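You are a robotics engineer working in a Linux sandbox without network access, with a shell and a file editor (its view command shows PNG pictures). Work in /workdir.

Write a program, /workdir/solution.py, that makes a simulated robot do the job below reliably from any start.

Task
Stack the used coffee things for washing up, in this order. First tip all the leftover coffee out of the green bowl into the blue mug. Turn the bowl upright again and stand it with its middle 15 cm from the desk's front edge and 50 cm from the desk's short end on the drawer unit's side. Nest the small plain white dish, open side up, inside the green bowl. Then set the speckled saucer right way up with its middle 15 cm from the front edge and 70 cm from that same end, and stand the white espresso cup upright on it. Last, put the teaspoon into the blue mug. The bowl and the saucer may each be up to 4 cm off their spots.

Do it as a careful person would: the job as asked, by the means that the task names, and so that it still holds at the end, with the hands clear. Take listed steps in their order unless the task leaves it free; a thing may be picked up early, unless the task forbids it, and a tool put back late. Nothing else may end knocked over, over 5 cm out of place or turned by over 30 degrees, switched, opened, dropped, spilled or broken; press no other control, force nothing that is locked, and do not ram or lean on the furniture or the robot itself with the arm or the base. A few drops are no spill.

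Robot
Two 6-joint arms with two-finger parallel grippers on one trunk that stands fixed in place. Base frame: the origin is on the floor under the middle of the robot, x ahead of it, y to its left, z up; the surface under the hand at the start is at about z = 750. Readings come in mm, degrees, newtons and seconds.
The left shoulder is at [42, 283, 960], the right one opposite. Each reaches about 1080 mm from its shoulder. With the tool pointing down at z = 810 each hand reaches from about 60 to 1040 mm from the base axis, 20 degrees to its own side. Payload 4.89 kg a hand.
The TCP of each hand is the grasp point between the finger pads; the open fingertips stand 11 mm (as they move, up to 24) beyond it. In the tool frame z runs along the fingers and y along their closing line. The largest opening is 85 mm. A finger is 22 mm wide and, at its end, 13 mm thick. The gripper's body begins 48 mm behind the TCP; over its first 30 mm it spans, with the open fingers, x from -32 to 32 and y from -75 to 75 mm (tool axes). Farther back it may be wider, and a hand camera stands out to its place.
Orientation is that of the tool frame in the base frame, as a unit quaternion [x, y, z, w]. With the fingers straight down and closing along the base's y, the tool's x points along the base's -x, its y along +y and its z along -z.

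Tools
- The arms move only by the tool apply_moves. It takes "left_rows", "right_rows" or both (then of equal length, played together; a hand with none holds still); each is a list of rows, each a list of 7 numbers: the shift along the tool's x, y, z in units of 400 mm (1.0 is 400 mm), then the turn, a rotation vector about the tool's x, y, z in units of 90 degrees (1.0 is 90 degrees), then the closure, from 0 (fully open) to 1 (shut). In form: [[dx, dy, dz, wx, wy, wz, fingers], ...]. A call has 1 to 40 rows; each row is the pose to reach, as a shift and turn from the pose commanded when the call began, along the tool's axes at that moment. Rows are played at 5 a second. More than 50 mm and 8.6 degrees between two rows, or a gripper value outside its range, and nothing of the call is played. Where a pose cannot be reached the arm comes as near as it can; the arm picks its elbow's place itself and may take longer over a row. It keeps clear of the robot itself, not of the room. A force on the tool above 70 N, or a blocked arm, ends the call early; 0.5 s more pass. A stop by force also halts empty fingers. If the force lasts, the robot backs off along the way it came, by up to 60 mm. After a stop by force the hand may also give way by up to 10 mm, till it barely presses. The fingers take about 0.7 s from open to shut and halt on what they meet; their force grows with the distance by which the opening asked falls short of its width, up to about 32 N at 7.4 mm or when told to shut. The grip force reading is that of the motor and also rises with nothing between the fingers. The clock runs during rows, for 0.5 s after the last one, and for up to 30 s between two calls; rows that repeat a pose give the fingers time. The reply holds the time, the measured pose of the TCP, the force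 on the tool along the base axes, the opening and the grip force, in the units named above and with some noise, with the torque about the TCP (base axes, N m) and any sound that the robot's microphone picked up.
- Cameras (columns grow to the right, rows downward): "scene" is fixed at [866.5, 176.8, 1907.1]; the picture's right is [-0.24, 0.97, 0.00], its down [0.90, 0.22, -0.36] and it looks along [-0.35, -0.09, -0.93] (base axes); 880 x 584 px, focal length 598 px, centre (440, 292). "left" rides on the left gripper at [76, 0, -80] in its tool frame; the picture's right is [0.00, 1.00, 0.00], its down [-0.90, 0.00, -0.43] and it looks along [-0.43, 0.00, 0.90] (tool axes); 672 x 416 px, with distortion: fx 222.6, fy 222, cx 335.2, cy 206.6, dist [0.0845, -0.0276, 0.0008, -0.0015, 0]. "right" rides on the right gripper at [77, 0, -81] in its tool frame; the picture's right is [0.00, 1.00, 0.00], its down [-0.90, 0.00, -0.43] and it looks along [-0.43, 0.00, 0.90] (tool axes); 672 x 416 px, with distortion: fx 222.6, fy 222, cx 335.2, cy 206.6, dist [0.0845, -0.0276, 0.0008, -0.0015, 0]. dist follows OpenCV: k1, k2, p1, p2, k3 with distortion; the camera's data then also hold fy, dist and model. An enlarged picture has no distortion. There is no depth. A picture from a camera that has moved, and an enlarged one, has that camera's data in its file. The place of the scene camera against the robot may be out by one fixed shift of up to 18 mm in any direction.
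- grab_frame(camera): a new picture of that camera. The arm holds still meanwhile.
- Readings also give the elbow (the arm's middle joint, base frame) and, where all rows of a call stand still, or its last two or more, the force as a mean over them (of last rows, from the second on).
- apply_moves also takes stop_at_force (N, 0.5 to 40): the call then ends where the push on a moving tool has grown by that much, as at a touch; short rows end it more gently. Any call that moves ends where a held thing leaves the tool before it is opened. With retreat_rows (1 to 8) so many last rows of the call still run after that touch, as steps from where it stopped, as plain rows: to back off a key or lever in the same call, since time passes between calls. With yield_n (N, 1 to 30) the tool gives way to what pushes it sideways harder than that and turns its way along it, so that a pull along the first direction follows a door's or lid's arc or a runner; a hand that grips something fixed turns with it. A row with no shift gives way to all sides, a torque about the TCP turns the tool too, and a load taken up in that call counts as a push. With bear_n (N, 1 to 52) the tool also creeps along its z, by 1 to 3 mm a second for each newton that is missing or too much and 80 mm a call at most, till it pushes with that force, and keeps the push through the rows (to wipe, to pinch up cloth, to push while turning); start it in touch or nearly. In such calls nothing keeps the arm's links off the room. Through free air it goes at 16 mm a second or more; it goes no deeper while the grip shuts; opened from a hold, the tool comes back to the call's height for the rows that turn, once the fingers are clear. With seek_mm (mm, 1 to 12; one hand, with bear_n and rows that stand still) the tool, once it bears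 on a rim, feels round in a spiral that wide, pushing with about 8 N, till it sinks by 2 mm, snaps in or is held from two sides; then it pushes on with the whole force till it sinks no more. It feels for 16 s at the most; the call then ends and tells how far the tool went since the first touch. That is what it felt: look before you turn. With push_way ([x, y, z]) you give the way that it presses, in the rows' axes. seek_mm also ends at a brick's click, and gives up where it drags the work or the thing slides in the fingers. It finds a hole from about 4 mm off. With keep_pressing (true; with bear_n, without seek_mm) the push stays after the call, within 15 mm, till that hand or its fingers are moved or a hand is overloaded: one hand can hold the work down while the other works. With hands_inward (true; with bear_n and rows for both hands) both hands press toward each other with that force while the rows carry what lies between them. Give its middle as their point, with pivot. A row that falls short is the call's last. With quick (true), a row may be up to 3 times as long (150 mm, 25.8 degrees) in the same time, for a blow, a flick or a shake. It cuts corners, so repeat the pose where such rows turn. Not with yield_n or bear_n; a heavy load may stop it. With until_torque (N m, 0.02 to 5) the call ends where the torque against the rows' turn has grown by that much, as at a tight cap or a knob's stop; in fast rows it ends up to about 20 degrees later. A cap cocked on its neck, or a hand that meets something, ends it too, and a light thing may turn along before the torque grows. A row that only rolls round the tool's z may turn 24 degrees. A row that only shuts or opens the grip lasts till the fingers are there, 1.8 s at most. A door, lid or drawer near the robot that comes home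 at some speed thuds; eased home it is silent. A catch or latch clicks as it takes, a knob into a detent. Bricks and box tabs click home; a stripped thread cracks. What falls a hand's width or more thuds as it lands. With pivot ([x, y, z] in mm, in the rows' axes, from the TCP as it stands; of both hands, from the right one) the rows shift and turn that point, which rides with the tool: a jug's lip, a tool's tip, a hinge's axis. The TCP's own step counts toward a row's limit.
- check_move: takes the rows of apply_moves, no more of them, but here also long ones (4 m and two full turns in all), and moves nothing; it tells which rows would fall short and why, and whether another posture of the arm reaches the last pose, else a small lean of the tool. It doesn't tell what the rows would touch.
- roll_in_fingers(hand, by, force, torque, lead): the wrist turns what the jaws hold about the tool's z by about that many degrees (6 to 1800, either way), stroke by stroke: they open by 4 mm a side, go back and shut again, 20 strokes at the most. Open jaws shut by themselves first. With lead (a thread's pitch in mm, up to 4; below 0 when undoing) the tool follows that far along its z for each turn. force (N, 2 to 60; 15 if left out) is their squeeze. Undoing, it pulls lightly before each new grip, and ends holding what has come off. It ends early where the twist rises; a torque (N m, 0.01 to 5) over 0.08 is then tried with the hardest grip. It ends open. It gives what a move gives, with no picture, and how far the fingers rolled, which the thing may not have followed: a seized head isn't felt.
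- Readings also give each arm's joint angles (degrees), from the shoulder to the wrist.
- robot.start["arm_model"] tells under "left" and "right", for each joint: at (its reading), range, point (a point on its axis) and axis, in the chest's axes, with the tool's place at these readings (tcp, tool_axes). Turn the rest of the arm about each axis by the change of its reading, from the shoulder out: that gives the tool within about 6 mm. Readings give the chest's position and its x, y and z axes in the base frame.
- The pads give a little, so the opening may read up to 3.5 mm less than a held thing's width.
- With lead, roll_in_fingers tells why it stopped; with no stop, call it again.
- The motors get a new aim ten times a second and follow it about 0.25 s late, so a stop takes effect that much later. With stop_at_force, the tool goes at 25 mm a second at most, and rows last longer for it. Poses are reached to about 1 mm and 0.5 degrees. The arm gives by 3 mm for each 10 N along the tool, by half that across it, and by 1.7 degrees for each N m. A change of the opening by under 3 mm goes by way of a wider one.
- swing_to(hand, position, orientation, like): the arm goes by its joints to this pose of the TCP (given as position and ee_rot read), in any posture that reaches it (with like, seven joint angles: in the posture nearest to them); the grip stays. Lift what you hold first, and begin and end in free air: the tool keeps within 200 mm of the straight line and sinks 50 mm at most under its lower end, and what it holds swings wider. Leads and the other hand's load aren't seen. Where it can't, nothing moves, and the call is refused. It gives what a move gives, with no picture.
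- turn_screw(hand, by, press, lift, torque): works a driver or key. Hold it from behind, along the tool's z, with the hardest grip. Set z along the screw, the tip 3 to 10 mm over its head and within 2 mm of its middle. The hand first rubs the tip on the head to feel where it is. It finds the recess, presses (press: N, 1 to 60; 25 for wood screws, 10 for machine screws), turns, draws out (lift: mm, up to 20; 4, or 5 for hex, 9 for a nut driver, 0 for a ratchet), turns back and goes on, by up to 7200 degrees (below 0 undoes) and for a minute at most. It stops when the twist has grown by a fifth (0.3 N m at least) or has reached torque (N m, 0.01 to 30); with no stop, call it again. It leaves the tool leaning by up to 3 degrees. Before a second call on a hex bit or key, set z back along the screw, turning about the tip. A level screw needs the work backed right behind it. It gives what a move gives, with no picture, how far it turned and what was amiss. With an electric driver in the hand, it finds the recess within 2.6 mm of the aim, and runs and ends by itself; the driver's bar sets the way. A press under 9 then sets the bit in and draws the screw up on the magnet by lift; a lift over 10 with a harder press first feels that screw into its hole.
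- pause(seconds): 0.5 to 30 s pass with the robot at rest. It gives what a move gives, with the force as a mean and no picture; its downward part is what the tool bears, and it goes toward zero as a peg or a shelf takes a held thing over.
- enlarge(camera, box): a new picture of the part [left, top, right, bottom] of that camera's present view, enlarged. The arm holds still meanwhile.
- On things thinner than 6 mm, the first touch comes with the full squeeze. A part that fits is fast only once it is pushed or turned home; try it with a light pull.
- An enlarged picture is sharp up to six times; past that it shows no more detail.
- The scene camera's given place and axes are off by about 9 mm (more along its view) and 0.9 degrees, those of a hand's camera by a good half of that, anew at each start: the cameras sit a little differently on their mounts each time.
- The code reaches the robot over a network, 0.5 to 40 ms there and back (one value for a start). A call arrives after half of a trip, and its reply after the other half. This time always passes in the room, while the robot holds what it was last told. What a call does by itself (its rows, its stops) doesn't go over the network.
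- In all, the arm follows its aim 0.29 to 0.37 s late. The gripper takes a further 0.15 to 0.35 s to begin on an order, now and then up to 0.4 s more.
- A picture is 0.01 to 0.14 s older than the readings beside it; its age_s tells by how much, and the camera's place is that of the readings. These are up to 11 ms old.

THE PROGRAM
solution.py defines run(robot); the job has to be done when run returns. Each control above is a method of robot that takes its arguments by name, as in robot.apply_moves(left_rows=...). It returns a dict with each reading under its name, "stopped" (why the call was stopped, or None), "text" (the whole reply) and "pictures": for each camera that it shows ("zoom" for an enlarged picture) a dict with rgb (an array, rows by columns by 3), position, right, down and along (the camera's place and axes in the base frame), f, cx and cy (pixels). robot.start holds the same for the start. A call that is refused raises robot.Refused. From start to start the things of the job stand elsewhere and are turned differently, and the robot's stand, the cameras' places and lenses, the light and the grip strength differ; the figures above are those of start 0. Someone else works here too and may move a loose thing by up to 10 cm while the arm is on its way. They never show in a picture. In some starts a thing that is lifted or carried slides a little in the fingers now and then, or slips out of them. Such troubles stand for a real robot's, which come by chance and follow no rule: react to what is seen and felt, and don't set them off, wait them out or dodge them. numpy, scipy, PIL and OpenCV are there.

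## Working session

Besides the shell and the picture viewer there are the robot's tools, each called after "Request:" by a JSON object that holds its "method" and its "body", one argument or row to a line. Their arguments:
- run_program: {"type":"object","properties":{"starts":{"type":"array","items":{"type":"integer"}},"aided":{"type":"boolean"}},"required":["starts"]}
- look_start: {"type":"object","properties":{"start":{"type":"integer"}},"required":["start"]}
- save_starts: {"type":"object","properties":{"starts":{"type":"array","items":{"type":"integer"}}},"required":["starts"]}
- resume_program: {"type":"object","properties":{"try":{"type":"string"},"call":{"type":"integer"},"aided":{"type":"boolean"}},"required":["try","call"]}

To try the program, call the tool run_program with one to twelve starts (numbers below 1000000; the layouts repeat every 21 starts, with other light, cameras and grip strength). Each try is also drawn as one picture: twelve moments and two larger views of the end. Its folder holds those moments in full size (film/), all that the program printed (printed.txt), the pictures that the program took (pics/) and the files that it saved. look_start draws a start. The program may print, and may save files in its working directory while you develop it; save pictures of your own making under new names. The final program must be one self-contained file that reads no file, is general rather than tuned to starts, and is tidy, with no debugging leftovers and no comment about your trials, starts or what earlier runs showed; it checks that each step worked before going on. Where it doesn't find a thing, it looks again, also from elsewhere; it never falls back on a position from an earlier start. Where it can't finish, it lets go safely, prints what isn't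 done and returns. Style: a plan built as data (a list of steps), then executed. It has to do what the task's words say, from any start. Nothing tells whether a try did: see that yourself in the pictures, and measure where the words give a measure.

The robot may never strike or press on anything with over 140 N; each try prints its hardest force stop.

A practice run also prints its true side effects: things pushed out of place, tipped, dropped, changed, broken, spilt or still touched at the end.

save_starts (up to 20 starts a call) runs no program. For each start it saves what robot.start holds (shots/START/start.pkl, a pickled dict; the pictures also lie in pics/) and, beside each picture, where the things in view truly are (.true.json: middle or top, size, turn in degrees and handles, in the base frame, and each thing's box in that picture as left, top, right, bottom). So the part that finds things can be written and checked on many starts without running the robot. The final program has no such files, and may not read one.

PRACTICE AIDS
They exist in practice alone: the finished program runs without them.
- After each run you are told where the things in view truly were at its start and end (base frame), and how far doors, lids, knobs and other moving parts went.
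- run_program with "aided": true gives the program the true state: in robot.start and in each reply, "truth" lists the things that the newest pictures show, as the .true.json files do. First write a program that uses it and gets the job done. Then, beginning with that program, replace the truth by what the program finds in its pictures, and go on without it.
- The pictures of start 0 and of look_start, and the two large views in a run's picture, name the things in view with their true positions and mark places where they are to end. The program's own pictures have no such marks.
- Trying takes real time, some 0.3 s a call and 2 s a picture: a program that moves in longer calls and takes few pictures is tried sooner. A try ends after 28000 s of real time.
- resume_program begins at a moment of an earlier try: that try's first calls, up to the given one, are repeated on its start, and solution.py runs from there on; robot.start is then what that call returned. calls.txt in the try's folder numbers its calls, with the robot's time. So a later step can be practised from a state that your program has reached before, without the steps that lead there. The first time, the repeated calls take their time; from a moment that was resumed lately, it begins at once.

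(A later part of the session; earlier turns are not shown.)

Request:
{"method": "run_program", "body": {
  "starts": [223,230,301,302,303,304,305,306],
  "aided": true
}}

```text
start 223: the program ran to its end; ended at 348 s after 141 calls; force stops 0; side effects: none; picture: runs/039_start223/film.png
truly, at the start (base frame, mm): slop bowl middle [598.0, 2.0, 779.0], turned 1.0 degrees; mug middle [499.0, -280.0, 797.0], turned -94.0 degrees; side desk top top [500.0, 50.0, 750.0], turned -90.0 degrees; sugar dish middle [835.0, 160.0, 765.0], turned -90.0 degrees; saucer middle [745.0, -125.0, 758.0], turned -90.0 degrees; espresso cup middle [860.0, -200.0, 778.0], turned -130.0 degrees; teaspoon middle [826.0, 12.0, 757.0], turned 157.0 degrees; cleaning cloth middle [678.0, 193.0, 751.0]; pencil middle [680.0, 350.0, 754.0], turned 7.0 degrees
truly, at the end (base frame, mm): slop bowl middle [449.0, 105.0, 779.0], turned 5.0 degrees; mug middle [499.0, -280.0, 797.0], turned -94.0 degrees; side desk top top [500.0, 50.0, 750.0], turned -90.0 degrees; sugar dish middle [451.0, 104.0, 769.0], turned -31.0 degrees; saucer middle [456.0, -104.0, 758.0], turned -95.0 degrees; espresso cup middle [467.0, -105.0, 783.0], turned 0.0 degrees; teaspoon middle [826.0, 12.0, 757.0], turned 157.0 degrees; a tuning key middle [419.0, -699.0, 773.0], turned to -0.0 degrees (shut 0.0, open 540.0); e tuning key middle [408.0, -751.0, 773.0], turned to -0.0 degrees (shut 0.0, open 540.0); d tuning key middle [506.0, -688.0, 773.0], turned to 0.0 degrees (shut 0.0, open 540.0); g tuning key middle [519.0, -743.0, 773.0], turned to 0.0 degrees (shut 0.0, open 540.0); pencil middle [680.0, 350.0, 754.0], turned 7.0 degrees
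truly, parts that move: tuner power button slides from 0 (shut) to 2 (open) mm: -0 at the start, -0 to -0 on the way, -0 at the end; a tuning key turns from 0 (shut) to 540 (open) degrees: -0 at the start, -0 to -0 on the way, -0 at the end; e tuning key turns from 0 (shut) to 540 (open) degrees: -0 at the start, -0 to -0 on the way, -0 at the end; d tuning key turns from 0 (shut) to 540 (open) degrees: 0 at the start, 0 to 0 on the way, 0 at the end; bass c piano key slides from 0 (shut) to 6 (open) mm: -0 at the start, -0 to -0 on the way, -0 at the end; bass d piano key slides from 0 (shut) to 6 (open) mm: -0 at the start, -0 to -0 on the way, -0 at the end; bass c sharp piano key slides from 0 (shut) to 6 (open) mm: -0 at the start, -0 to -0 on the way, -0 at the end; desk lamp switch slides from 0 (shut) to 2 (open) mm: -0 at the start, -0 to -0 on the way, -0 at the end
done: tip the coffee out of the green bowl into the blue mug
done: stand the green bowl 15 cm from the front edge and 50 cm from the end
done: stand the white dish in the green bowl
done: stand the saucer 15 cm from the front edge and 70 cm from the end
done: stand the espresso cup in the saucer
put the teaspoon into the blue mug: there is no room to take the teaspoon
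put the teaspoon into the blue mug: there is no room to take the teaspoon
put the teaspoon into the blue mug: there is no room to take the teaspoon
put the teaspoon into the blue mug: there is no room to take the teaspoon
put the teaspoon into the blue mug: there is no room to take the teaspoon
put the teaspoon into the blue mug: there is no room to take the teaspoon
put the teaspoon into the blue mug: there is no room to take the teaspoon
NOT DONE: put the teaspoon into the blue mug
NOT DONE: look over the stacks once more

start 230: the program ran to its end; ended at 644 s after 329 calls; force stops 0; side effects: cup tipped; picture: runs/039_start230/film.png
truly, at the start (base frame, mm): slop bowl middle [670.0, 55.0, 779.0], turned -90.0 degrees; mug middle [529.0, -273.0, 797.0], turned -33.0 degrees; side desk top top [550.0, 100.0, 750.0], turned -90.0 degrees; sugar dish middle [885.0, 210.0, 765.0], turned -90.0 degrees; saucer middle [795.0, -75.0, 758.0], turned -90.0 degrees; espresso cup middle [910.0, -150.0, 778.0], turned -130.0 degrees; teaspoon middle [800.0, 40.0, 757.0], turned -28.0 degrees; tuner power button middle [647.0, -252.0, 770.0], slid to -0.0 (shut 0.0, open 2.0); chromatic tuner middle [665.0, -220.0, 758.0], turned -96.0 degrees; cleaning cloth middle [728.0, 243.0, 751.0]; pick middle [651.0, -115.0, 751.0], turned 112.0 degrees; pencil middle [730.0, 400.0, 754.0], turned 7.0 degrees
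truly, at the end (base frame, mm): slop bowl middle [501.0, 153.0, 779.0], turned -73.0 degrees; mug middle [529.0, -273.0, 797.0], turned -33.0 degrees; side desk top top [550.0, 100.0, 750.0], turned -90.0 degrees; sugar dish middle [501.0, 150.0, 769.0], turned -59.0 degrees; saucer middle [500.0, -50.0, 758.0], turned -91.0 degrees; espresso cup middle [514.0, -51.0, 779.0], turned -67.0 degrees; teaspoon middle [800.0, 40.0, 757.0], turned -28.0 degrees; a tuning key middle [469.0, -649.0, 773.0], turned to -0.0 degrees (shut 0.0, open 540.0); e tuning key middle [458.0, -701.0, 773.0], turned to -0.0 degrees (shut 0.0, open 540.0); d tuning key middle [556.0, -638.0, 773.0], turned to 0.0 degrees (shut 0.0, open 540.0); g tuning key middle [569.0, -693.0, 773.0], turned to 0.0 degrees (shut 0.0, open 540.0)
truly, parts that move: tuner power button slides from 0 (shut) to 2 (open) mm: -0 at the start, -0 to -0 on the way, -0 at the end; d tuning key turns from 0 (shut) to 540 (open) degrees: 0 at the start, 0 to 0 on the way, 0 at the end; g tuning key turns from 0 (shut) to 540 (open) degrees: 0 at the start, 0 to 0 on the way, 0 at the end; bass c piano key slides from 0 (shut) to 6 (open) mm: -0 at the start, -0 to -0 on the way, -0 at the end; bass d piano key slides from 0 (shut) to 6 (open) mm: -0 at the start, -0 to -0 on the way, -0 at the end; bass e piano key slides from 0 (shut) to 6 (open) mm: -0 at the start, -0 to -0 on the way, -0 at the end; bass f piano key slides from 0 (shut) to 6 (open) mm: -0 at the start, -0 to -0 on the way, -0 at the end; bass c sharp piano key slides from 0 (shut) to 6 (open) mm: -0 at the start, -0 to -0 on the way, -0 at the end
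done: tip the coffee out of the green bowl into the blue mug
done: stand the green bowl 15 cm from the front edge and 50 cm from the end
done: stand the white dish in the green bowl
done: stand the saucer 15 cm from the front edge and 70 cm from the end
stand the espresso cup in the saucer: the espresso cup is not where it was
stand the espresso cup in the saucer: stopped in row 8 (right hand): the held thing left the tool; the commanded pose is now the measured one
stand the espresso cup in the saucer: the espresso cup is nowhere to be seen
stand the espresso cup in the saucer: the espresso cup is nowhere to be seen
stand the espresso cup in the saucer: the espresso cup is nowhere to be seen
stand the espresso cup in the saucer: the espresso cup is nowhere to be seen
stand the espresso cup in the saucer: the espresso cup is nowhere to be seen
stand the espresso cup in the saucer: the espresso cup is nowhere to be seen
stand the espresso cup in the saucer: the espresso cup is nowhere to be seen
stand the espresso cup in the saucer: the espresso cup is nowhere to be seen
stand the espresso cup in the saucer: the espresso cup is nowhere to be seen
NOT DONE: stand the espresso cup in the saucer
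NOT DONE: put the teaspoon into the blue mug
NOT DONE: look over the stacks once more

start 301: the program ran to its end; ended at 283 s after 127 calls; force stops 0; side effects: none; picture: runs/039_start301/film.png
truly, at the start (base frame, mm): slop bowl middle [620.0, 105.0, 779.0], turned -90.0 degrees; mug middle [441.0, -174.0, 797.0], turned -7.0 degrees; side desk top top [500.0, 150.0, 750.0], turned -90.0 degrees; sugar dish middle [835.0, 260.0, 765.0], turned -90.0 degrees; saucer middle [745.0, -25.0, 758.0], turned -90.0 degrees; espresso cup middle [887.0, -105.0, 778.0], turned 26.0 degrees; teaspoon middle [849.0, 102.0, 757.0], turned 153.0 degrees; tuner power button middle [597.0, -202.0, 770.0], slid to -0.0 (shut 0.0, open 2.0); chromatic tuner middle [615.0, -170.0, 758.0], turned -96.0 degrees; pick middle [601.0, -65.0, 751.0], turned 112.0 degrees; pick middle [696.0, -154.0, 750.0], turned 147.0 degrees; pick middle [709.0, -196.0, 750.0], turned -36.0 degrees; pick middle [635.0, -42.0, 751.0], turned 9.0 degrees
truly, at the end (base frame, mm): slop bowl middle [445.0, 203.0, 779.0], turned -76.0 degrees; mug middle [441.0, -174.0, 797.0], turned -7.0 degrees; side desk top top [500.0, 150.0, 750.0], turned -90.0 degrees; sugar dish middle [444.0, 204.0, 769.0], turned -59.0 degrees; saucer middle [447.0, 1.0, 758.0], turned -164.0 degrees; espresso cup middle [442.0, 13.0, 783.0], turned 112.0 degrees; teaspoon middle [408.0, -180.0, 818.0], turned 30.0 degrees; a tuning key middle [419.0, -599.0, 773.0], turned to -0.0 degrees (shut 0.0, open 540.0); e tuning key middle [408.0, -651.0, 773.0], turned to -0.0 degrees (shut 0.0, open 540.0); d tuning key middle [506.0, -588.0, 773.0], turned to 0.0 degrees (shut 0.0, open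 540.0); g tuning key middle [519.0, -643.0, 773.0], turned to 0.0 degrees (shut 0.0, open 540.0)
truly, parts that move: tuner power button slides from 0 (shut) to 2 (open) mm: -0 at the start, -0 to -0 on the way, -0 at the end; bass c piano key slides from 0 (shut) to 6 (open) mm: -0 at the start, -0 to -0 on the way, -0 at the end; bass d piano key slides from 0 (shut) to 6 (open) mm: -0 at the start, -0 to -0 on the way, -0 at the end; bass e piano key slides from 0 (shut) to 6 (open) mm: -0 at the start, -0 to -0 on the way, -0 at the end; bass f piano key slides from 0 (shut) to 6 (open) mm: -0 at the start, -0 to -0 on the way, -0 at the end; a tuning key turns from 0 (shut) to 540 (open) degrees: -0 at the start, -0 to -0 on the way, -0 at the end; d tuning key turns from 0 (shut) to 540 (open) degrees: 0 at the start, 0 to 0 on the way, 0 at the end; e tuning key turns from 0 (shut) to 540 (open) degrees: -0 at the start, -0 to -0 on the way, -0 at the end
done: tip the coffee out of the green bowl into the blue mug
done: stand the green bowl 15 cm from the front edge and 50 cm from the end
done: stand the white dish in the green bowl
done: stand the saucer 15 cm from the front edge and 70 cm from the end
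done: stand the espresso cup in the saucer
done: put the teaspoon into the blue mug
done: look over the stacks once more

start 302: the program ran to its end; ended at 288 s after 128 calls; force stops 0; side effects: none; picture: runs/039_start302/film.png
truly, at the start (base frame, mm): slop bowl middle [620.0, 105.0, 779.0], turned -90.0 degrees; mug middle [386.0, -265.0, 797.0], turned -112.0 degrees; side desk top top [500.0, 150.0, 750.0], turned -90.0 degrees; sugar dish middle [835.0, 260.0, 765.0], turned -90.0 degrees; saucer middle [745.0, -25.0, 758.0], turned -90.0 degrees; espresso cup middle [860.0, -100.0, 778.0], turned -130.0 degrees; teaspoon middle [893.0, 139.0, 757.0], turned -134.0 degrees; tuner power button middle [597.0, -202.0, 770.0], slid to -0.0 (shut 0.0, open 2.0); chromatic tuner middle [615.0, -170.0, 758.0], turned -96.0 degrees; pick middle [601.0, -65.0, 751.0], turned 112.0 degrees
truly, at the end (base frame, mm): slop bowl middle [447.0, 202.0, 779.0], turned -134.0 degrees; mug middle [387.0, -265.0, 797.0], turned -112.0 degrees; side desk top top [500.0, 150.0, 750.0], turned -90.0 degrees; sugar dish middle [447.0, 203.0, 769.0], turned -60.0 degrees; saucer middle [447.0, 0.0, 758.0], turned -179.0 degrees; espresso cup middle [449.0, -12.0, 783.0], turned -75.0 degrees; teaspoon middle [377.0, -255.0, 818.0], turned 19.0 degrees; a tuning key middle [419.0, -599.0, 773.0], turned to -0.0 degrees (shut 0.0, open 540.0); e tuning key middle [408.0, -651.0, 773.0], turned to -0.0 degrees (shut 0.0, open 540.0); d tuning key middle [506.0, -588.0, 773.0], turned to 0.0 degrees (shut 0.0, open 540.0); g tuning key middle [519.0, -643.0, 773.0], turned to 0.0 degrees (shut 0.0, open 540.0)
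truly, parts that move: tuner power button slides from 0 (shut) to 2 (open) mm: -0 at the start, -0 to -0 on the way, -0 at the end; a tuning key turns from 0 (shut) to 540 (open) degrees: -0 at the start, -0 to -0 on the way, -0 at the end; e tuning key turns from 0 (shut) to 540 (open) degrees: -0 at the start, -0 to -0 on the way, -0 at the end; d tuning key turns from 0 (shut) to 540 (open) degrees: 0 at the start, 0 to 0 on the way, 0 at the end; bass c piano key slides from 0 (shut) to 6 (open) mm: -0 at the start, -0 to -0 on the way, -0 at the end; top drawer unit drawer slides from 0 (shut) to 455 (open) mm: 0 at the start, 0 to 0 on the way, 0 at the end; desk lamp switch slides from 0 (shut) to 2 (open) mm: -0 at the start, -0 to -0 on the way, -0 at the end; g tuning key turns from 0 (shut) to 540 (open) degrees: 0 at the start, 0 to 0 on the way, 0 at the end
done: tip the coffee out of the green bowl into the blue mug
done: stand the green bowl 15 cm from the front edge and 50 cm from the end
done: stand the white dish in the green bowl
done: stand the saucer 15 cm from the front edge and 70 cm from the end
done: stand the espresso cup in the saucer
done: put the teaspoon into the blue mug
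done: look over the stacks once more

start 303: the program ran to its end; ended at 297 s after 136 calls; force stops 0; side effects: none; picture: runs/039_start303/film.png
truly, at the start (base frame, mm): slop bowl middle [670.0, 105.0, 779.0], turned -90.0 degrees; mug middle [489.0, -188.0, 797.0], turned 71.0 degrees; side desk top top [550.0, 150.0, 750.0], turned -90.0 degrees; sugar dish middle [885.0, 260.0, 765.0], turned -90.0 degrees; saucer middle [795.0, -25.0, 758.0], turned -90.0 degrees; espresso cup middle [918.0, -117.0, 778.0], turned -79.0 degrees; teaspoon middle [817.0, 86.0, 757.0], turned -167.0 degrees; cleaning cloth middle [728.0, 293.0, 751.0]; tuner power button middle [647.0, -202.0, 770.0], slid to -0.0 (shut 0.0, open 2.0); chromatic tuner middle [665.0, -170.0, 758.0], turned -96.0 degrees
truly, at the end (base frame, mm): slop bowl middle [499.0, 201.0, 779.0], turned -89.0 degrees; mug middle [489.0, -188.0, 797.0], turned 71.0 degrees; side desk top top [550.0, 150.0, 750.0], turned -90.0 degrees; sugar dish middle [498.0, 198.0, 769.0], turned -61.0 degrees; saucer middle [498.0, 0.0, 758.0], turned -92.0 degrees; espresso cup middle [507.0, -4.0, 783.0], turned -13.0 degrees; teaspoon middle [469.0, -216.0, 819.0], turned 28.0 degrees; a tuning key middle [469.0, -599.0, 773.0], turned to -0.0 degrees (shut 0.0, open 540.0); e tuning key middle [458.0, -651.0, 773.0], turned to -0.0 degrees (shut 0.0, open 540.0); d tuning key middle [556.0, -588.0, 773.0], turned to 0.0 degrees (shut 0.0, open 540.0); g tuning key middle [569.0, -643.0, 773.0], turned to 0.0 degrees (shut 0.0, open 540.0)
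truly, parts that move: tuner power button slides from 0 (shut) to 2 (open) mm: -0 at the start, -0 to -0 on the way, -0 at the end; a tuning key turns from 0 (shut) to 540 (open) degrees: -0 at the start, -0 to -0 on the way, -0 at the end; e tuning key turns from 0 (shut) to 540 (open) degrees: -0 at the start, -0 to -0 on the way, -0 at the end; d tuning key turns from 0 (shut) to 540 (open) degrees: 0 at the start, 0 to 0 on the way, 0 at the end; g tuning key turns from 0 (shut) to 540 (open) degrees: 0 at the start, 0 to 0 on the way, 0 at the end; bass c piano key slides from 0 (shut) to 6 (open) mm: -0 at the start, -0 to -0 on the way, -0 at the end; bass d piano key slides from 0 (shut) to 6 (open) mm: -0 at the start, -0 to -0 on the way, -0 at the end; bass e piano key slides from 0 (shut) to 6 (open) mm: -0 at the start, -0 to -0 on the way, -0 at the end
done: tip the coffee out of the green bowl into the blue mug
done: stand the green bowl 15 cm from the front edge and 50 cm from the end
done: stand the white dish in the green bowl
done: stand the saucer 15 cm from the front edge and 70 cm from the end
stand the espresso cup in the saucer: the espresso cup is not where it was
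done: stand the espresso cup in the saucer
done: put the teaspoon into the blue mug
done: look over the stacks once more

start 304: the program ran to its end; ended at 273 s after 127 calls; force stops 0; side effects: none; picture: runs/039_start304/film.png
truly, at the start (base frame, mm): slop bowl middle [670.0, 105.0, 779.0], turned -90.0 degrees; mug middle [453.0, -155.0, 797.0], turned -69.0 degrees; side desk top top [550.0, 150.0, 750.0], turned -90.0 degrees; sugar dish middle [885.0, 260.0, 765.0], turned -90.0 degrees; saucer middle [795.0, -25.0, 758.0], turned -90.0 degrees; espresso cup middle [910.0, -100.0, 778.0], turned -130.0 degrees; teaspoon middle [889.0, 87.0, 757.0], turned -14.0 degrees; tuner power button middle [647.0, -202.0, 770.0], slid to -0.0 (shut 0.0, open 2.0); chromatic tuner middle [665.0, -170.0, 758.0], turned -96.0 degrees; pick middle [651.0, -65.0, 751.0], turned 112.0 degrees
truly, at the end (base frame, mm): slop bowl middle [497.0, 203.0, 779.0], turned -110.0 degrees; mug middle [453.0, -155.0, 797.0], turned -69.0 degrees; side desk top top [550.0, 150.0, 750.0], turned -90.0 degrees; sugar dish middle [493.0, 203.0, 769.0], turned -29.0 degrees; saucer middle [495.0, -1.0, 758.0], turned -165.0 degrees; espresso cup middle [485.0, 7.0, 783.0], turned 150.0 degrees; teaspoon middle [440.0, -121.0, 819.0], turned -63.0 degrees; a tuning key middle [469.0, -599.0, 773.0], turned to -0.0 degrees (shut 0.0, open 540.0); e tuning key middle [458.0, -651.0, 773.0], turned to -0.0 degrees (shut 0.0, open 540.0); d tuning key middle [556.0, -588.0, 773.0], turned to 0.0 degrees (shut 0.0, open 540.0); g tuning key middle [569.0, -643.0, 773.0], turned to 0.0 degrees (shut 0.0, open 540.0)
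truly, parts that move: tuner power button slides from 0 (shut) to 2 (open) mm: -0 at the start, -0 to -0 on the way, -0 at the end; a tuning key turns from 0 (shut) to 540 (open) degrees: -0 at the start, -0 to -0 on the way, -0 at the end; e tuning key turns from 0 (shut) to 540 (open) degrees: -0 at the start, -0 to -0 on the way, -0 at the end; d tuning key turns from 0 (shut) to 540 (open) degrees: 0 at the start, 0 to 0 on the way, 0 at the end; g tuning key turns from 0 (shut) to 540 (open) degrees: 0 at the start, 0 to 0 on the way, 0 at the end; bass c piano key slides from 0 (shut) to 6 (open) mm: -0 at the start, -0 to -0 on the way, -0 at the end; desk lamp switch slides from 0 (shut) to 2 (open) mm: -0 at the start, -0 to -0 on the way, -0 at the end
done: tip the coffee out of the green bowl into the blue mug
done: stand the green bowl 15 cm from the front edge and 50 cm from the end
done: stand the white dish in the green bowl
done: stand the saucer 15 cm from the front edge and 70 cm from the end
done: stand the espresso cup in the saucer
done: put the teaspoon into the blue mug
done: look over the stacks once more

start 305: the program ran to its end; ended at 279 s after 127 calls; force stops 0; side effects: none; picture: runs/039_start305/film.png
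truly, at the start (base frame, mm): slop bowl middle [690.0, -12.0, 779.0], turned -98.0 degrees; mug middle [725.0, -411.0, 797.0], turned 178.0 degrees; side desk top top [600.0, 50.0, 750.0], turned -90.0 degrees; sugar dish middle [935.0, 160.0, 765.0], turned -90.0 degrees; saucer middle [845.0, -125.0, 758.0], turned -90.0 degrees; espresso cup middle [960.0, -200.0, 778.0], turned -130.0 degrees; teaspoon middle [907.0, 12.0, 757.0], turned 26.0 degrees; tuner power button middle [697.0, -302.0, 770.0], slid to -0.0 (shut 0.0, open 2.0); chromatic tuner middle [715.0, -270.0, 758.0], turned -96.0 degrees; pick middle [701.0, -165.0, 751.0], turned 112.0 degrees
truly, at the end (base frame, mm): slop bowl middle [550.0, 99.0, 779.0], turned 129.0 degrees; mug middle [725.0, -411.0, 797.0], turned 178.0 degrees; side desk top top [600.0, 50.0, 750.0], turned -90.0 degrees; sugar dish middle [550.0, 97.0, 769.0], turned -59.0 degrees; saucer middle [549.0, -98.0, 758.0], turned -60.0 degrees; espresso cup middle [555.0, -107.0, 783.0], turned -60.0 degrees; teaspoon middle [748.0, -394.0, 819.0], turned -101.0 degrees; a tuning key middle [519.0, -699.0, 773.0], turned to -0.0 degrees (shut 0.0, open 540.0); e tuning key middle [508.0, -751.0, 773.0], turned to -0.0 degrees (shut 0.0, open 540.0)
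truly, parts that move: tuner power button slides from 0 (shut) to 2 (open) mm: -0 at the start, -0 to -0 on the way, -0 at the end; a tuning key turns from 0 (shut) to 540 (open) degrees: -0 at the start, -0 to -0 on the way, -0 at the end; e tuning key turns from 0 (shut) to 540 (open) degrees: -0 at the start, -0 to -0 on the way, -0 at the end; bass c piano key slides from 0 (shut) to 6 (open) mm: -0 at the start, -0 to -0 on the way, -0 at the end; bass c sharp piano key slides from 0 (shut) to 6 (open) mm: -0 at the start, -0 to -0 on the way, -0 at the end; bass d piano key slides from 0 (shut) to 6 (open) mm: -0 at the start, -0 to -0 on the way, -0 at the end; bass e piano key slides from 0 (shut) to 6 (open) mm: -0 at the start, -0 to -0 on the way, -0 at the end; bass d sharp piano key slides from 0 (shut) to 6 (open) mm: -0 at the start, -0 to -0 on the way, -0 at the end
done: tip the coffee out of the green bowl into the blue mug
done: stand the green bowl 15 cm from the front edge and 50 cm from the end
done: stand the white dish in the green bowl
done: stand the saucer 15 cm from the front edge and 70 cm from the end
done: stand the espresso cup in the saucer
done: put the teaspoon into the blue mug
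done: look over the stacks once more

start 306: the program ran to its end; ended at 350 s after 163 calls; force stops 0; side effects: none; picture: runs/039_start306/film.png
truly, at the start (base frame, mm): slop bowl middle [653.0, 30.0, 779.0], turned 179.0 degrees; mug middle [420.0, -272.0, 797.0], turned 165.0 degrees; side desk top top [550.0, 100.0, 750.0], turned -90.0 degrees; sugar dish middle [885.0, 210.0, 765.0], turned -90.0 degrees; saucer middle [795.0, -75.0, 758.0], turned -90.0 degrees; espresso cup middle [910.0, -150.0, 778.0], turned -130.0 degrees; teaspoon middle [883.0, 83.0, 757.0], turned -24.0 degrees; chromatic tuner middle [665.0, -220.0, 758.0], turned -96.0 degrees; pick middle [651.0, -115.0, 751.0], turned 112.0 degrees
truly, at the end (base frame, mm): slop bowl middle [498.0, 154.0, 779.0], turned 130.0 degrees; mug middle [420.0, -272.0, 797.0], turned 165.0 degrees; side desk top top [550.0, 100.0, 750.0], turned -90.0 degrees; sugar dish middle [497.0, 154.0, 769.0], turned -61.0 degrees; saucer middle [497.0, -48.0, 758.0], turned -161.0 degrees; espresso cup middle [498.0, -61.0, 783.0], turned -75.0 degrees; teaspoon middle [424.0, -285.0, 818.0], turned 52.0 degrees; a tuning key middle [469.0, -649.0, 773.0], turned to -0.0 degrees (shut 0.0, open 540.0); e tuning key middle [458.0, -701.0, 773.0], turned to -0.0 degrees (shut 0.0, open 540.0); d tuning key middle [556.0, -638.0, 773.0], turned to 0.0 degrees (shut 0.0, open 540.0); g tuning key middle [569.0, -693.0, 773.0], turned to 0.0 degrees (shut 0.0, open 540.0)
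truly, parts that move: tuner power button slides from 0 (shut) to 2 (open) mm: -0 at the start, -0 to -0 on the way, -0 at the end; a tuning key turns from 0 (shut) to 540 (open) degrees: -0 at the start, -0 to -0 on the way, -0 at the end; e tuning key turns from 0 (shut) to 540 (open) degrees: -0 at the start, -0 to -0 on the way, -0 at the end; d tuning key turns from 0 (shut) to 540 (open) degrees: 0 at the start, 0 to 0 on the way, 0 at the end; g tuning key turns from 0 (shut) to 540 (open) degrees: 0 at the start, 0 to 0 on the way, 0 at the end; bass c piano key slides from 0 (shut) to 6 (open) mm: -0 at the start, -0 to -0 on the way, -0 at the end; top drawer unit drawer slides from 0 (shut) to 455 (open) mm: 0 at the start, 0 to 0 on the way, 0 at the end; desk lamp switch slides from 0 (shut) to 2 (open) mm: -0 at the start, -0 to -0 on the way, -0 at the end
done: tip the coffee out of the green bowl into the blue mug
done: stand the green bowl 15 cm from the front edge and 50 cm from the end
done: stand the white dish in the green bowl
stand the saucer 15 cm from the front edge and 70 cm from the end: the saucer is not where it was
done: stand the saucer 15 cm from the front edge and 70 cm from the end
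done: stand the espresso cup in the saucer
put the teaspoon into the blue mug: the teaspoon is not in the fingers
put the teaspoon into the blue mug: stopped in row 9 (left hand): the held thing left the tool; the commanded pose is now the measured one
done: put the teaspoon into the blue mug
done: look over the stacks once more
```

```bash
cd /workdir; grep -n "" runs/039_start230/trace.txt | sed -n '95,150p' | cut -c1-220; echo; grep -n "teaspoon" runs/039_start223/trace.txt | cut -c1-200
```

```text
95: 185.2     r apply 4 [456.0, -5.0, 787.0] w 13.8 ff 0.2 F [-0.8, 0.1, -0.4] 
96: 186.5     r apply 1 [456.0, -5.0, 787.0] w 30.0 ff 0.1 F [-0.5, -0.1, 0.7] 
97: 188.2     r apply 5 [441.0, 10.0, 797.0] w 30.0 ff 0.0 F [-0.4, -0.3, 0.0] 
98: 190.1     r apply 6 [416.0, 34.0, 860.0] w 30.0 ff 0.1 F [0.3, 0.4, -0.9] 
99: 193.4     r apply 12 [470.0, -42.0, 940.0] w 30.0 ff 0.1 F [-0.1, -0.1, 0.0] 
100: 193.4 find saucer look 24 0.1s ([499.7, -50.5, 750.0], 135) err [-0.3, -0.5] yaw -134 tilt 0
101: 193.4 >>> done: stand the saucer 15 cm from the front edge and 70 cm from the end
102: 193.4 grip espresso cup right # 3 spin 180 0.2s
103: 197.4     r apply 14 [890.0, -179.0, 901.0] w 80.8 ff 0.0 F [-0.7, 0.7, 0.7] 
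104: 197.4 find espresso cup look 25 0.0s ([919.4, -141.2, 750.0], -130) err [1.7, -0.4] yaw 0 tilt 0
105: 201.4     r apply 11 [906.0, -158.0, 829.0] w 80.8 ff 0.0 F [-0.7, 0.1, 0.3] 
106: 201.4 place espresso cup look 26 filled/seen [0.19, 0.73]
107: 201.4 find espresso cup look 26 0.1s None 
108: 201.4 >>> stand the espresso cup in the saucer: the espresso cup is not where it was
109: 205.5     r apply 8 [905.0, -158.0, 880.0] w 80.8 ff 0.0 F [-0.3, -0.2, -0.6] 
110: 207.5     r apply 6 [894.0, -156.0, 941.0] w 80.8 ff 0.0 F [0.4, -0.1, 0.1] 
111: 207.5 find espresso cup look 27 0.1s ([860.0, -140.3, 750.0], -135) err [-1.3, 0.1] yaw -1 tilt 0
112: 207.5 grip espresso cup right # 1 spin 180 0.3s
113: 209.9     r apply 5 [842.0, -160.0, 912.0] w 80.8 ff 0.1 F [-0.1, -0.5, -0.1] 
114: 209.9 find espresso cup look 28 0.1s ([859.8, -139.9, 750.0], -135) err [-1.6, 0.4] yaw -1 tilt 0
115: 214.1     r apply 11 [850.0, -150.0, 832.0] w 80.8 ff 0.1 F [-0.6, 0.7, -0.6] 
116: 214.1 place espresso cup look 29 filled/seen [0.89, 0.78]
117: 214.1 find espresso cup look 29 0.1s ([860.3, -140.4, 750.0], -135) err [-1.1, -0.1] yaw -1 tilt 0
118: 216.7     r apply 7 [860.0, -139.0, 794.0] w 80.8 ff 0.1 F [-0.1, 0.8, -1.3] 
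119: 218.7     r apply 1 [860.0, -139.0, 794.0] w 60.1 ff 26.8 F [-1.3, 0.2, 0.8] 
120: 220.3     r apply 5 [861.0, -139.0, 817.0] w 60.3 ff 5.5 F [0.1, 0.3, -0.9] 
121: 220.3 hold espresso cup look 30 off [-1.1, -0.5, -0.5] tilt 0.3 err [-3.5, -2.4, 22.8] tilt 0.0 true 4
122: 222.9     r apply 19 [760.0, -105.0, 838.0] w 0.1 ff 20.6 F [0.5, -0.3, -1.5] stopped in row 8 (right hand): the held thing left the tool; the commanded pose is now the measured one
123: 222.9 >>> stand the espresso cup in the saucer: stopped in row 8 (right hand): the held thing left the tool; the commanded pose is now the measured one
124: 224.5     r pause 0 [761.0, -104.0, 839.0] w 0.1 ff 20.6 F [0.2, -0.5, 0.1] 
125: 226.2     r apply 1 [761.0, -104.0, 839.0] w 80.4 ff 0.0 F [-0.8, -0.3, -0.3] 
126: 228.3     r apply 7 [759.0, -105.0, 880.0] w 80.4 ff 0.0 F [0.0, -0.3, 0.2] 
127: 230.1     r apply 4 [748.0, -132.0, 939.0] w 80.4 ff 0.1 F [-0.2, 0.5, 0.1] 
128: 230.1 find espresso cup look 32 0.1s None 
129: 230.1 find espresso cup look 32 0.2s None 
130: 233.4     r apply 10 [741.0, -29.0, 924.0] w 80.4 ff 0.1 F [-0.2, 0.8, 0.7] 
131: 233.4 find espresso cup look 33 0.1s None 
132: 233.4 find espresso cup look 33 0.2s None 
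133: 238.9     r apply 20 [334.0, -562.0, 1117.0] w 80.4 ff 0.0 F [0.0, -0.1, 0.2] 
134: 240.3     l apply 1 [390.0, 348.0, 1102.0] w 84.7 ff 0.1 F [-0.3, 0.7, -0.5] 
135: 242.0     l apply 4 [402.0, 294.0, 1100.0] w 84.7 ff 0.0 F [-0.4, -0.4, -0.6] 
136: 245.5     l apply 13 [716.0, 7.0, 1060.0] w 84.7 ff 0.1 F [-0.6, -0.2, -0.7] 
137: 249.4     l apply 15 [664.0, 106.0, 1040.0] w 84.7 ff 0.0 F [1.0, 0.3, 0.6] 
138: 249.4 find espresso cup look 36 1.0s None 
139: 253.9     l apply 12 [391.0, 347.0, 1100.0] w 84.7 ff 0.0 F [-0.4, -0.5, 0.9] 
140: 255.0     r apply 1 [334.0, -562.0, 1117.0] w 85.1 ff 0.0 F [0.5, -0.3, -0.6] 
141: 257.9     r apply 10 [450.0, -275.0, 1081.0] w 85.1 ff 0.1 F [0.3, 0.1, -0.2] 
142: 261.4     r apply 13 [715.0, -173.0, 1062.0] w 85.1 ff 0.1 F [-0.5, 0.4, -0.2] 
143: 265.3     r apply 15 [663.0, -97.0, 1040.0] w 85.1 ff 0.0 F [-0.8, -0.7, -0.8] 
144: 265.3 find espresso cup look 39 0.9s ([781.8, -117.3, 750.0], -10) err [-19.3, -0.2] yaw 105 tilt 67
145: 265.3 grip espresso cup right # 0 spin 0 0.6s
146: 269.2     r apply 7 [780.0, -116.0, 916.0] w 80.4 ff 0.1 F [0.4, -0.7, 0.1] 
147: 269.2 find espresso cup look 40 0.1s ([781.0, -116.1, 750.0], -10) err [-20.0, 1.0] yaw 105 tilt 67
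148: 273.4     r apply 11 [782.0, -116.0, 835.0] w 80.4 ff 0.0 F [-0.9, 0.3, 0.0] 
149: 273.4 place espresso cup look 41 filled/seen [0.86, 1.0]
150: 273.4 find espresso cup look 41 0.0s ([775.5, -116.8, 750.0], -10) err [-25.6, 0.3] yaw 105 tilt 67

21:  29.4 find teaspoon look 6 6.1s ([828.1, 11.5, 750.0], 156) err [2.1, -0.5] yaw 0 tilt 0
124: 217.2 grip teaspoon right # 18 spin 0.0 1.5s
126: 223.1 find teaspoon look 31 0.8s ([955.9, -98.9, 750.0], 88) err [129.9, -110.9] yaw -69 tilt 0
127: 223.1 >>> put the teaspoon into the blue mug: there is no room to take the teaspoon
130: 232.2 find teaspoon look 32 0.7s None 
131: 232.2 find teaspoon look 32 1.4s ([828.4, 10.0, 750.0], 155) err [2.4, -2.0] yaw -2 tilt 0
132: 232.2 grip teaspoon right # 18 spin 0.0 1.8s
134: 241.1 find teaspoon look 33 0.8s ([956.4, -106.8, 750.0], 85) err [130.4, -118.8] yaw -71 tilt 0
135: 241.1 >>> put the teaspoon into the blue mug: there is no room to take the teaspoon
138: 250.4 find teaspoon look 34 0.8s None 
139: 250.4 find teaspoon look 34 1.5s ([828.5, 10.0, 750.0], 155) err [2.5, -2.0] yaw -2 tilt 0
140: 250.4 grip teaspoon right # 18 spin 0.0 1.7s
142: 259.3 find teaspoon look 35 0.8s ([956.2, -104.9, 750.0], 85) err [130.2, -116.9] yaw -71 tilt 0
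143: 259.3 >>> put the teaspoon into the blue mug: there is no room to take the teaspoon
146: 268.4 find teaspoon look 36 0.7s None 
147: 268.4 find teaspoon look 36 1.4s ([827.7, 10.3, 750.0], 155) err [1.7, -1.7] yaw -2 tilt 0
148: 268.4 grip teaspoon right # 18 spin 0.0 1.7s
150: 277.3 find teaspoon look 37 0.8s ([956.1, -98.4, 750.0], 86) err [130.1, -110.4] yaw -70 tilt 0
151: 277.3 >>> put the teaspoon into the blue mug: there is no room to take the teaspoon
154: 286.4 find teaspoon look 38 0.9s None 
155: 286.4 find teaspoon look 38 1.4s ([827.4, 10.2, 750.0], 155) err [1.4, -1.8] yaw -1 tilt 0
156: 286.4 grip teaspoon right # 18 spin 0.0 1.7s
158: 295.3 find teaspoon look 39 0.8s ([956.1, -99.0, 750.0], 88) err [130.1, -111.0] yaw -68 tilt 0
159: 295.3 >>> put the teaspoon into the blue mug: there is no room to take the teaspoon
162: 304.5 find teaspoon look 40 0.7s None 
163: 304.5 find teaspoon look 40 1.3s ([828.5, 10.2, 750.0], 155) err [2.5, -1.8] yaw -2 tilt 0
164: 304.5 grip teaspoon right # 18 spin 0.0 1.8s
166: 313.4 find teaspoon look 41 0.8s ([956.2, -105.8, 750.0], 85) err [130.2, -117.8] yaw -72 tilt 0
167: 313.4 >>> put the teaspoon into the blue mug: there is no room to take the teaspoon
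170: 322.8 find teaspoon look 42 0.7s None 
171: 322.8 find teaspoon look 42 1.3s ([828.3, 9.5, 750.0], 155) err [2.3, -2.5] yaw -2 tilt 0
172: 322.8 grip teaspoon right # 18 spin 0.0 1.8s
174: 331.5 find teaspoon look 43 0.7s ([955.7, -105.8, 750.0], 84) err [129.7, -117.8] yaw -72 tilt 0
175: 331.5 >>> put the teaspoon into the blue mug: there is no room to take the teaspoon
178: 340.6 find teaspoon look 44 0.7s None 
179: 340.6 find teaspoon look 44 1.3s ([828.1, 9.8, 750.0], 155) err [2.1, -2.2] yaw -1 tilt 0
181: 348.2 >>> NOT DONE: put the teaspoon into the blue mug
```

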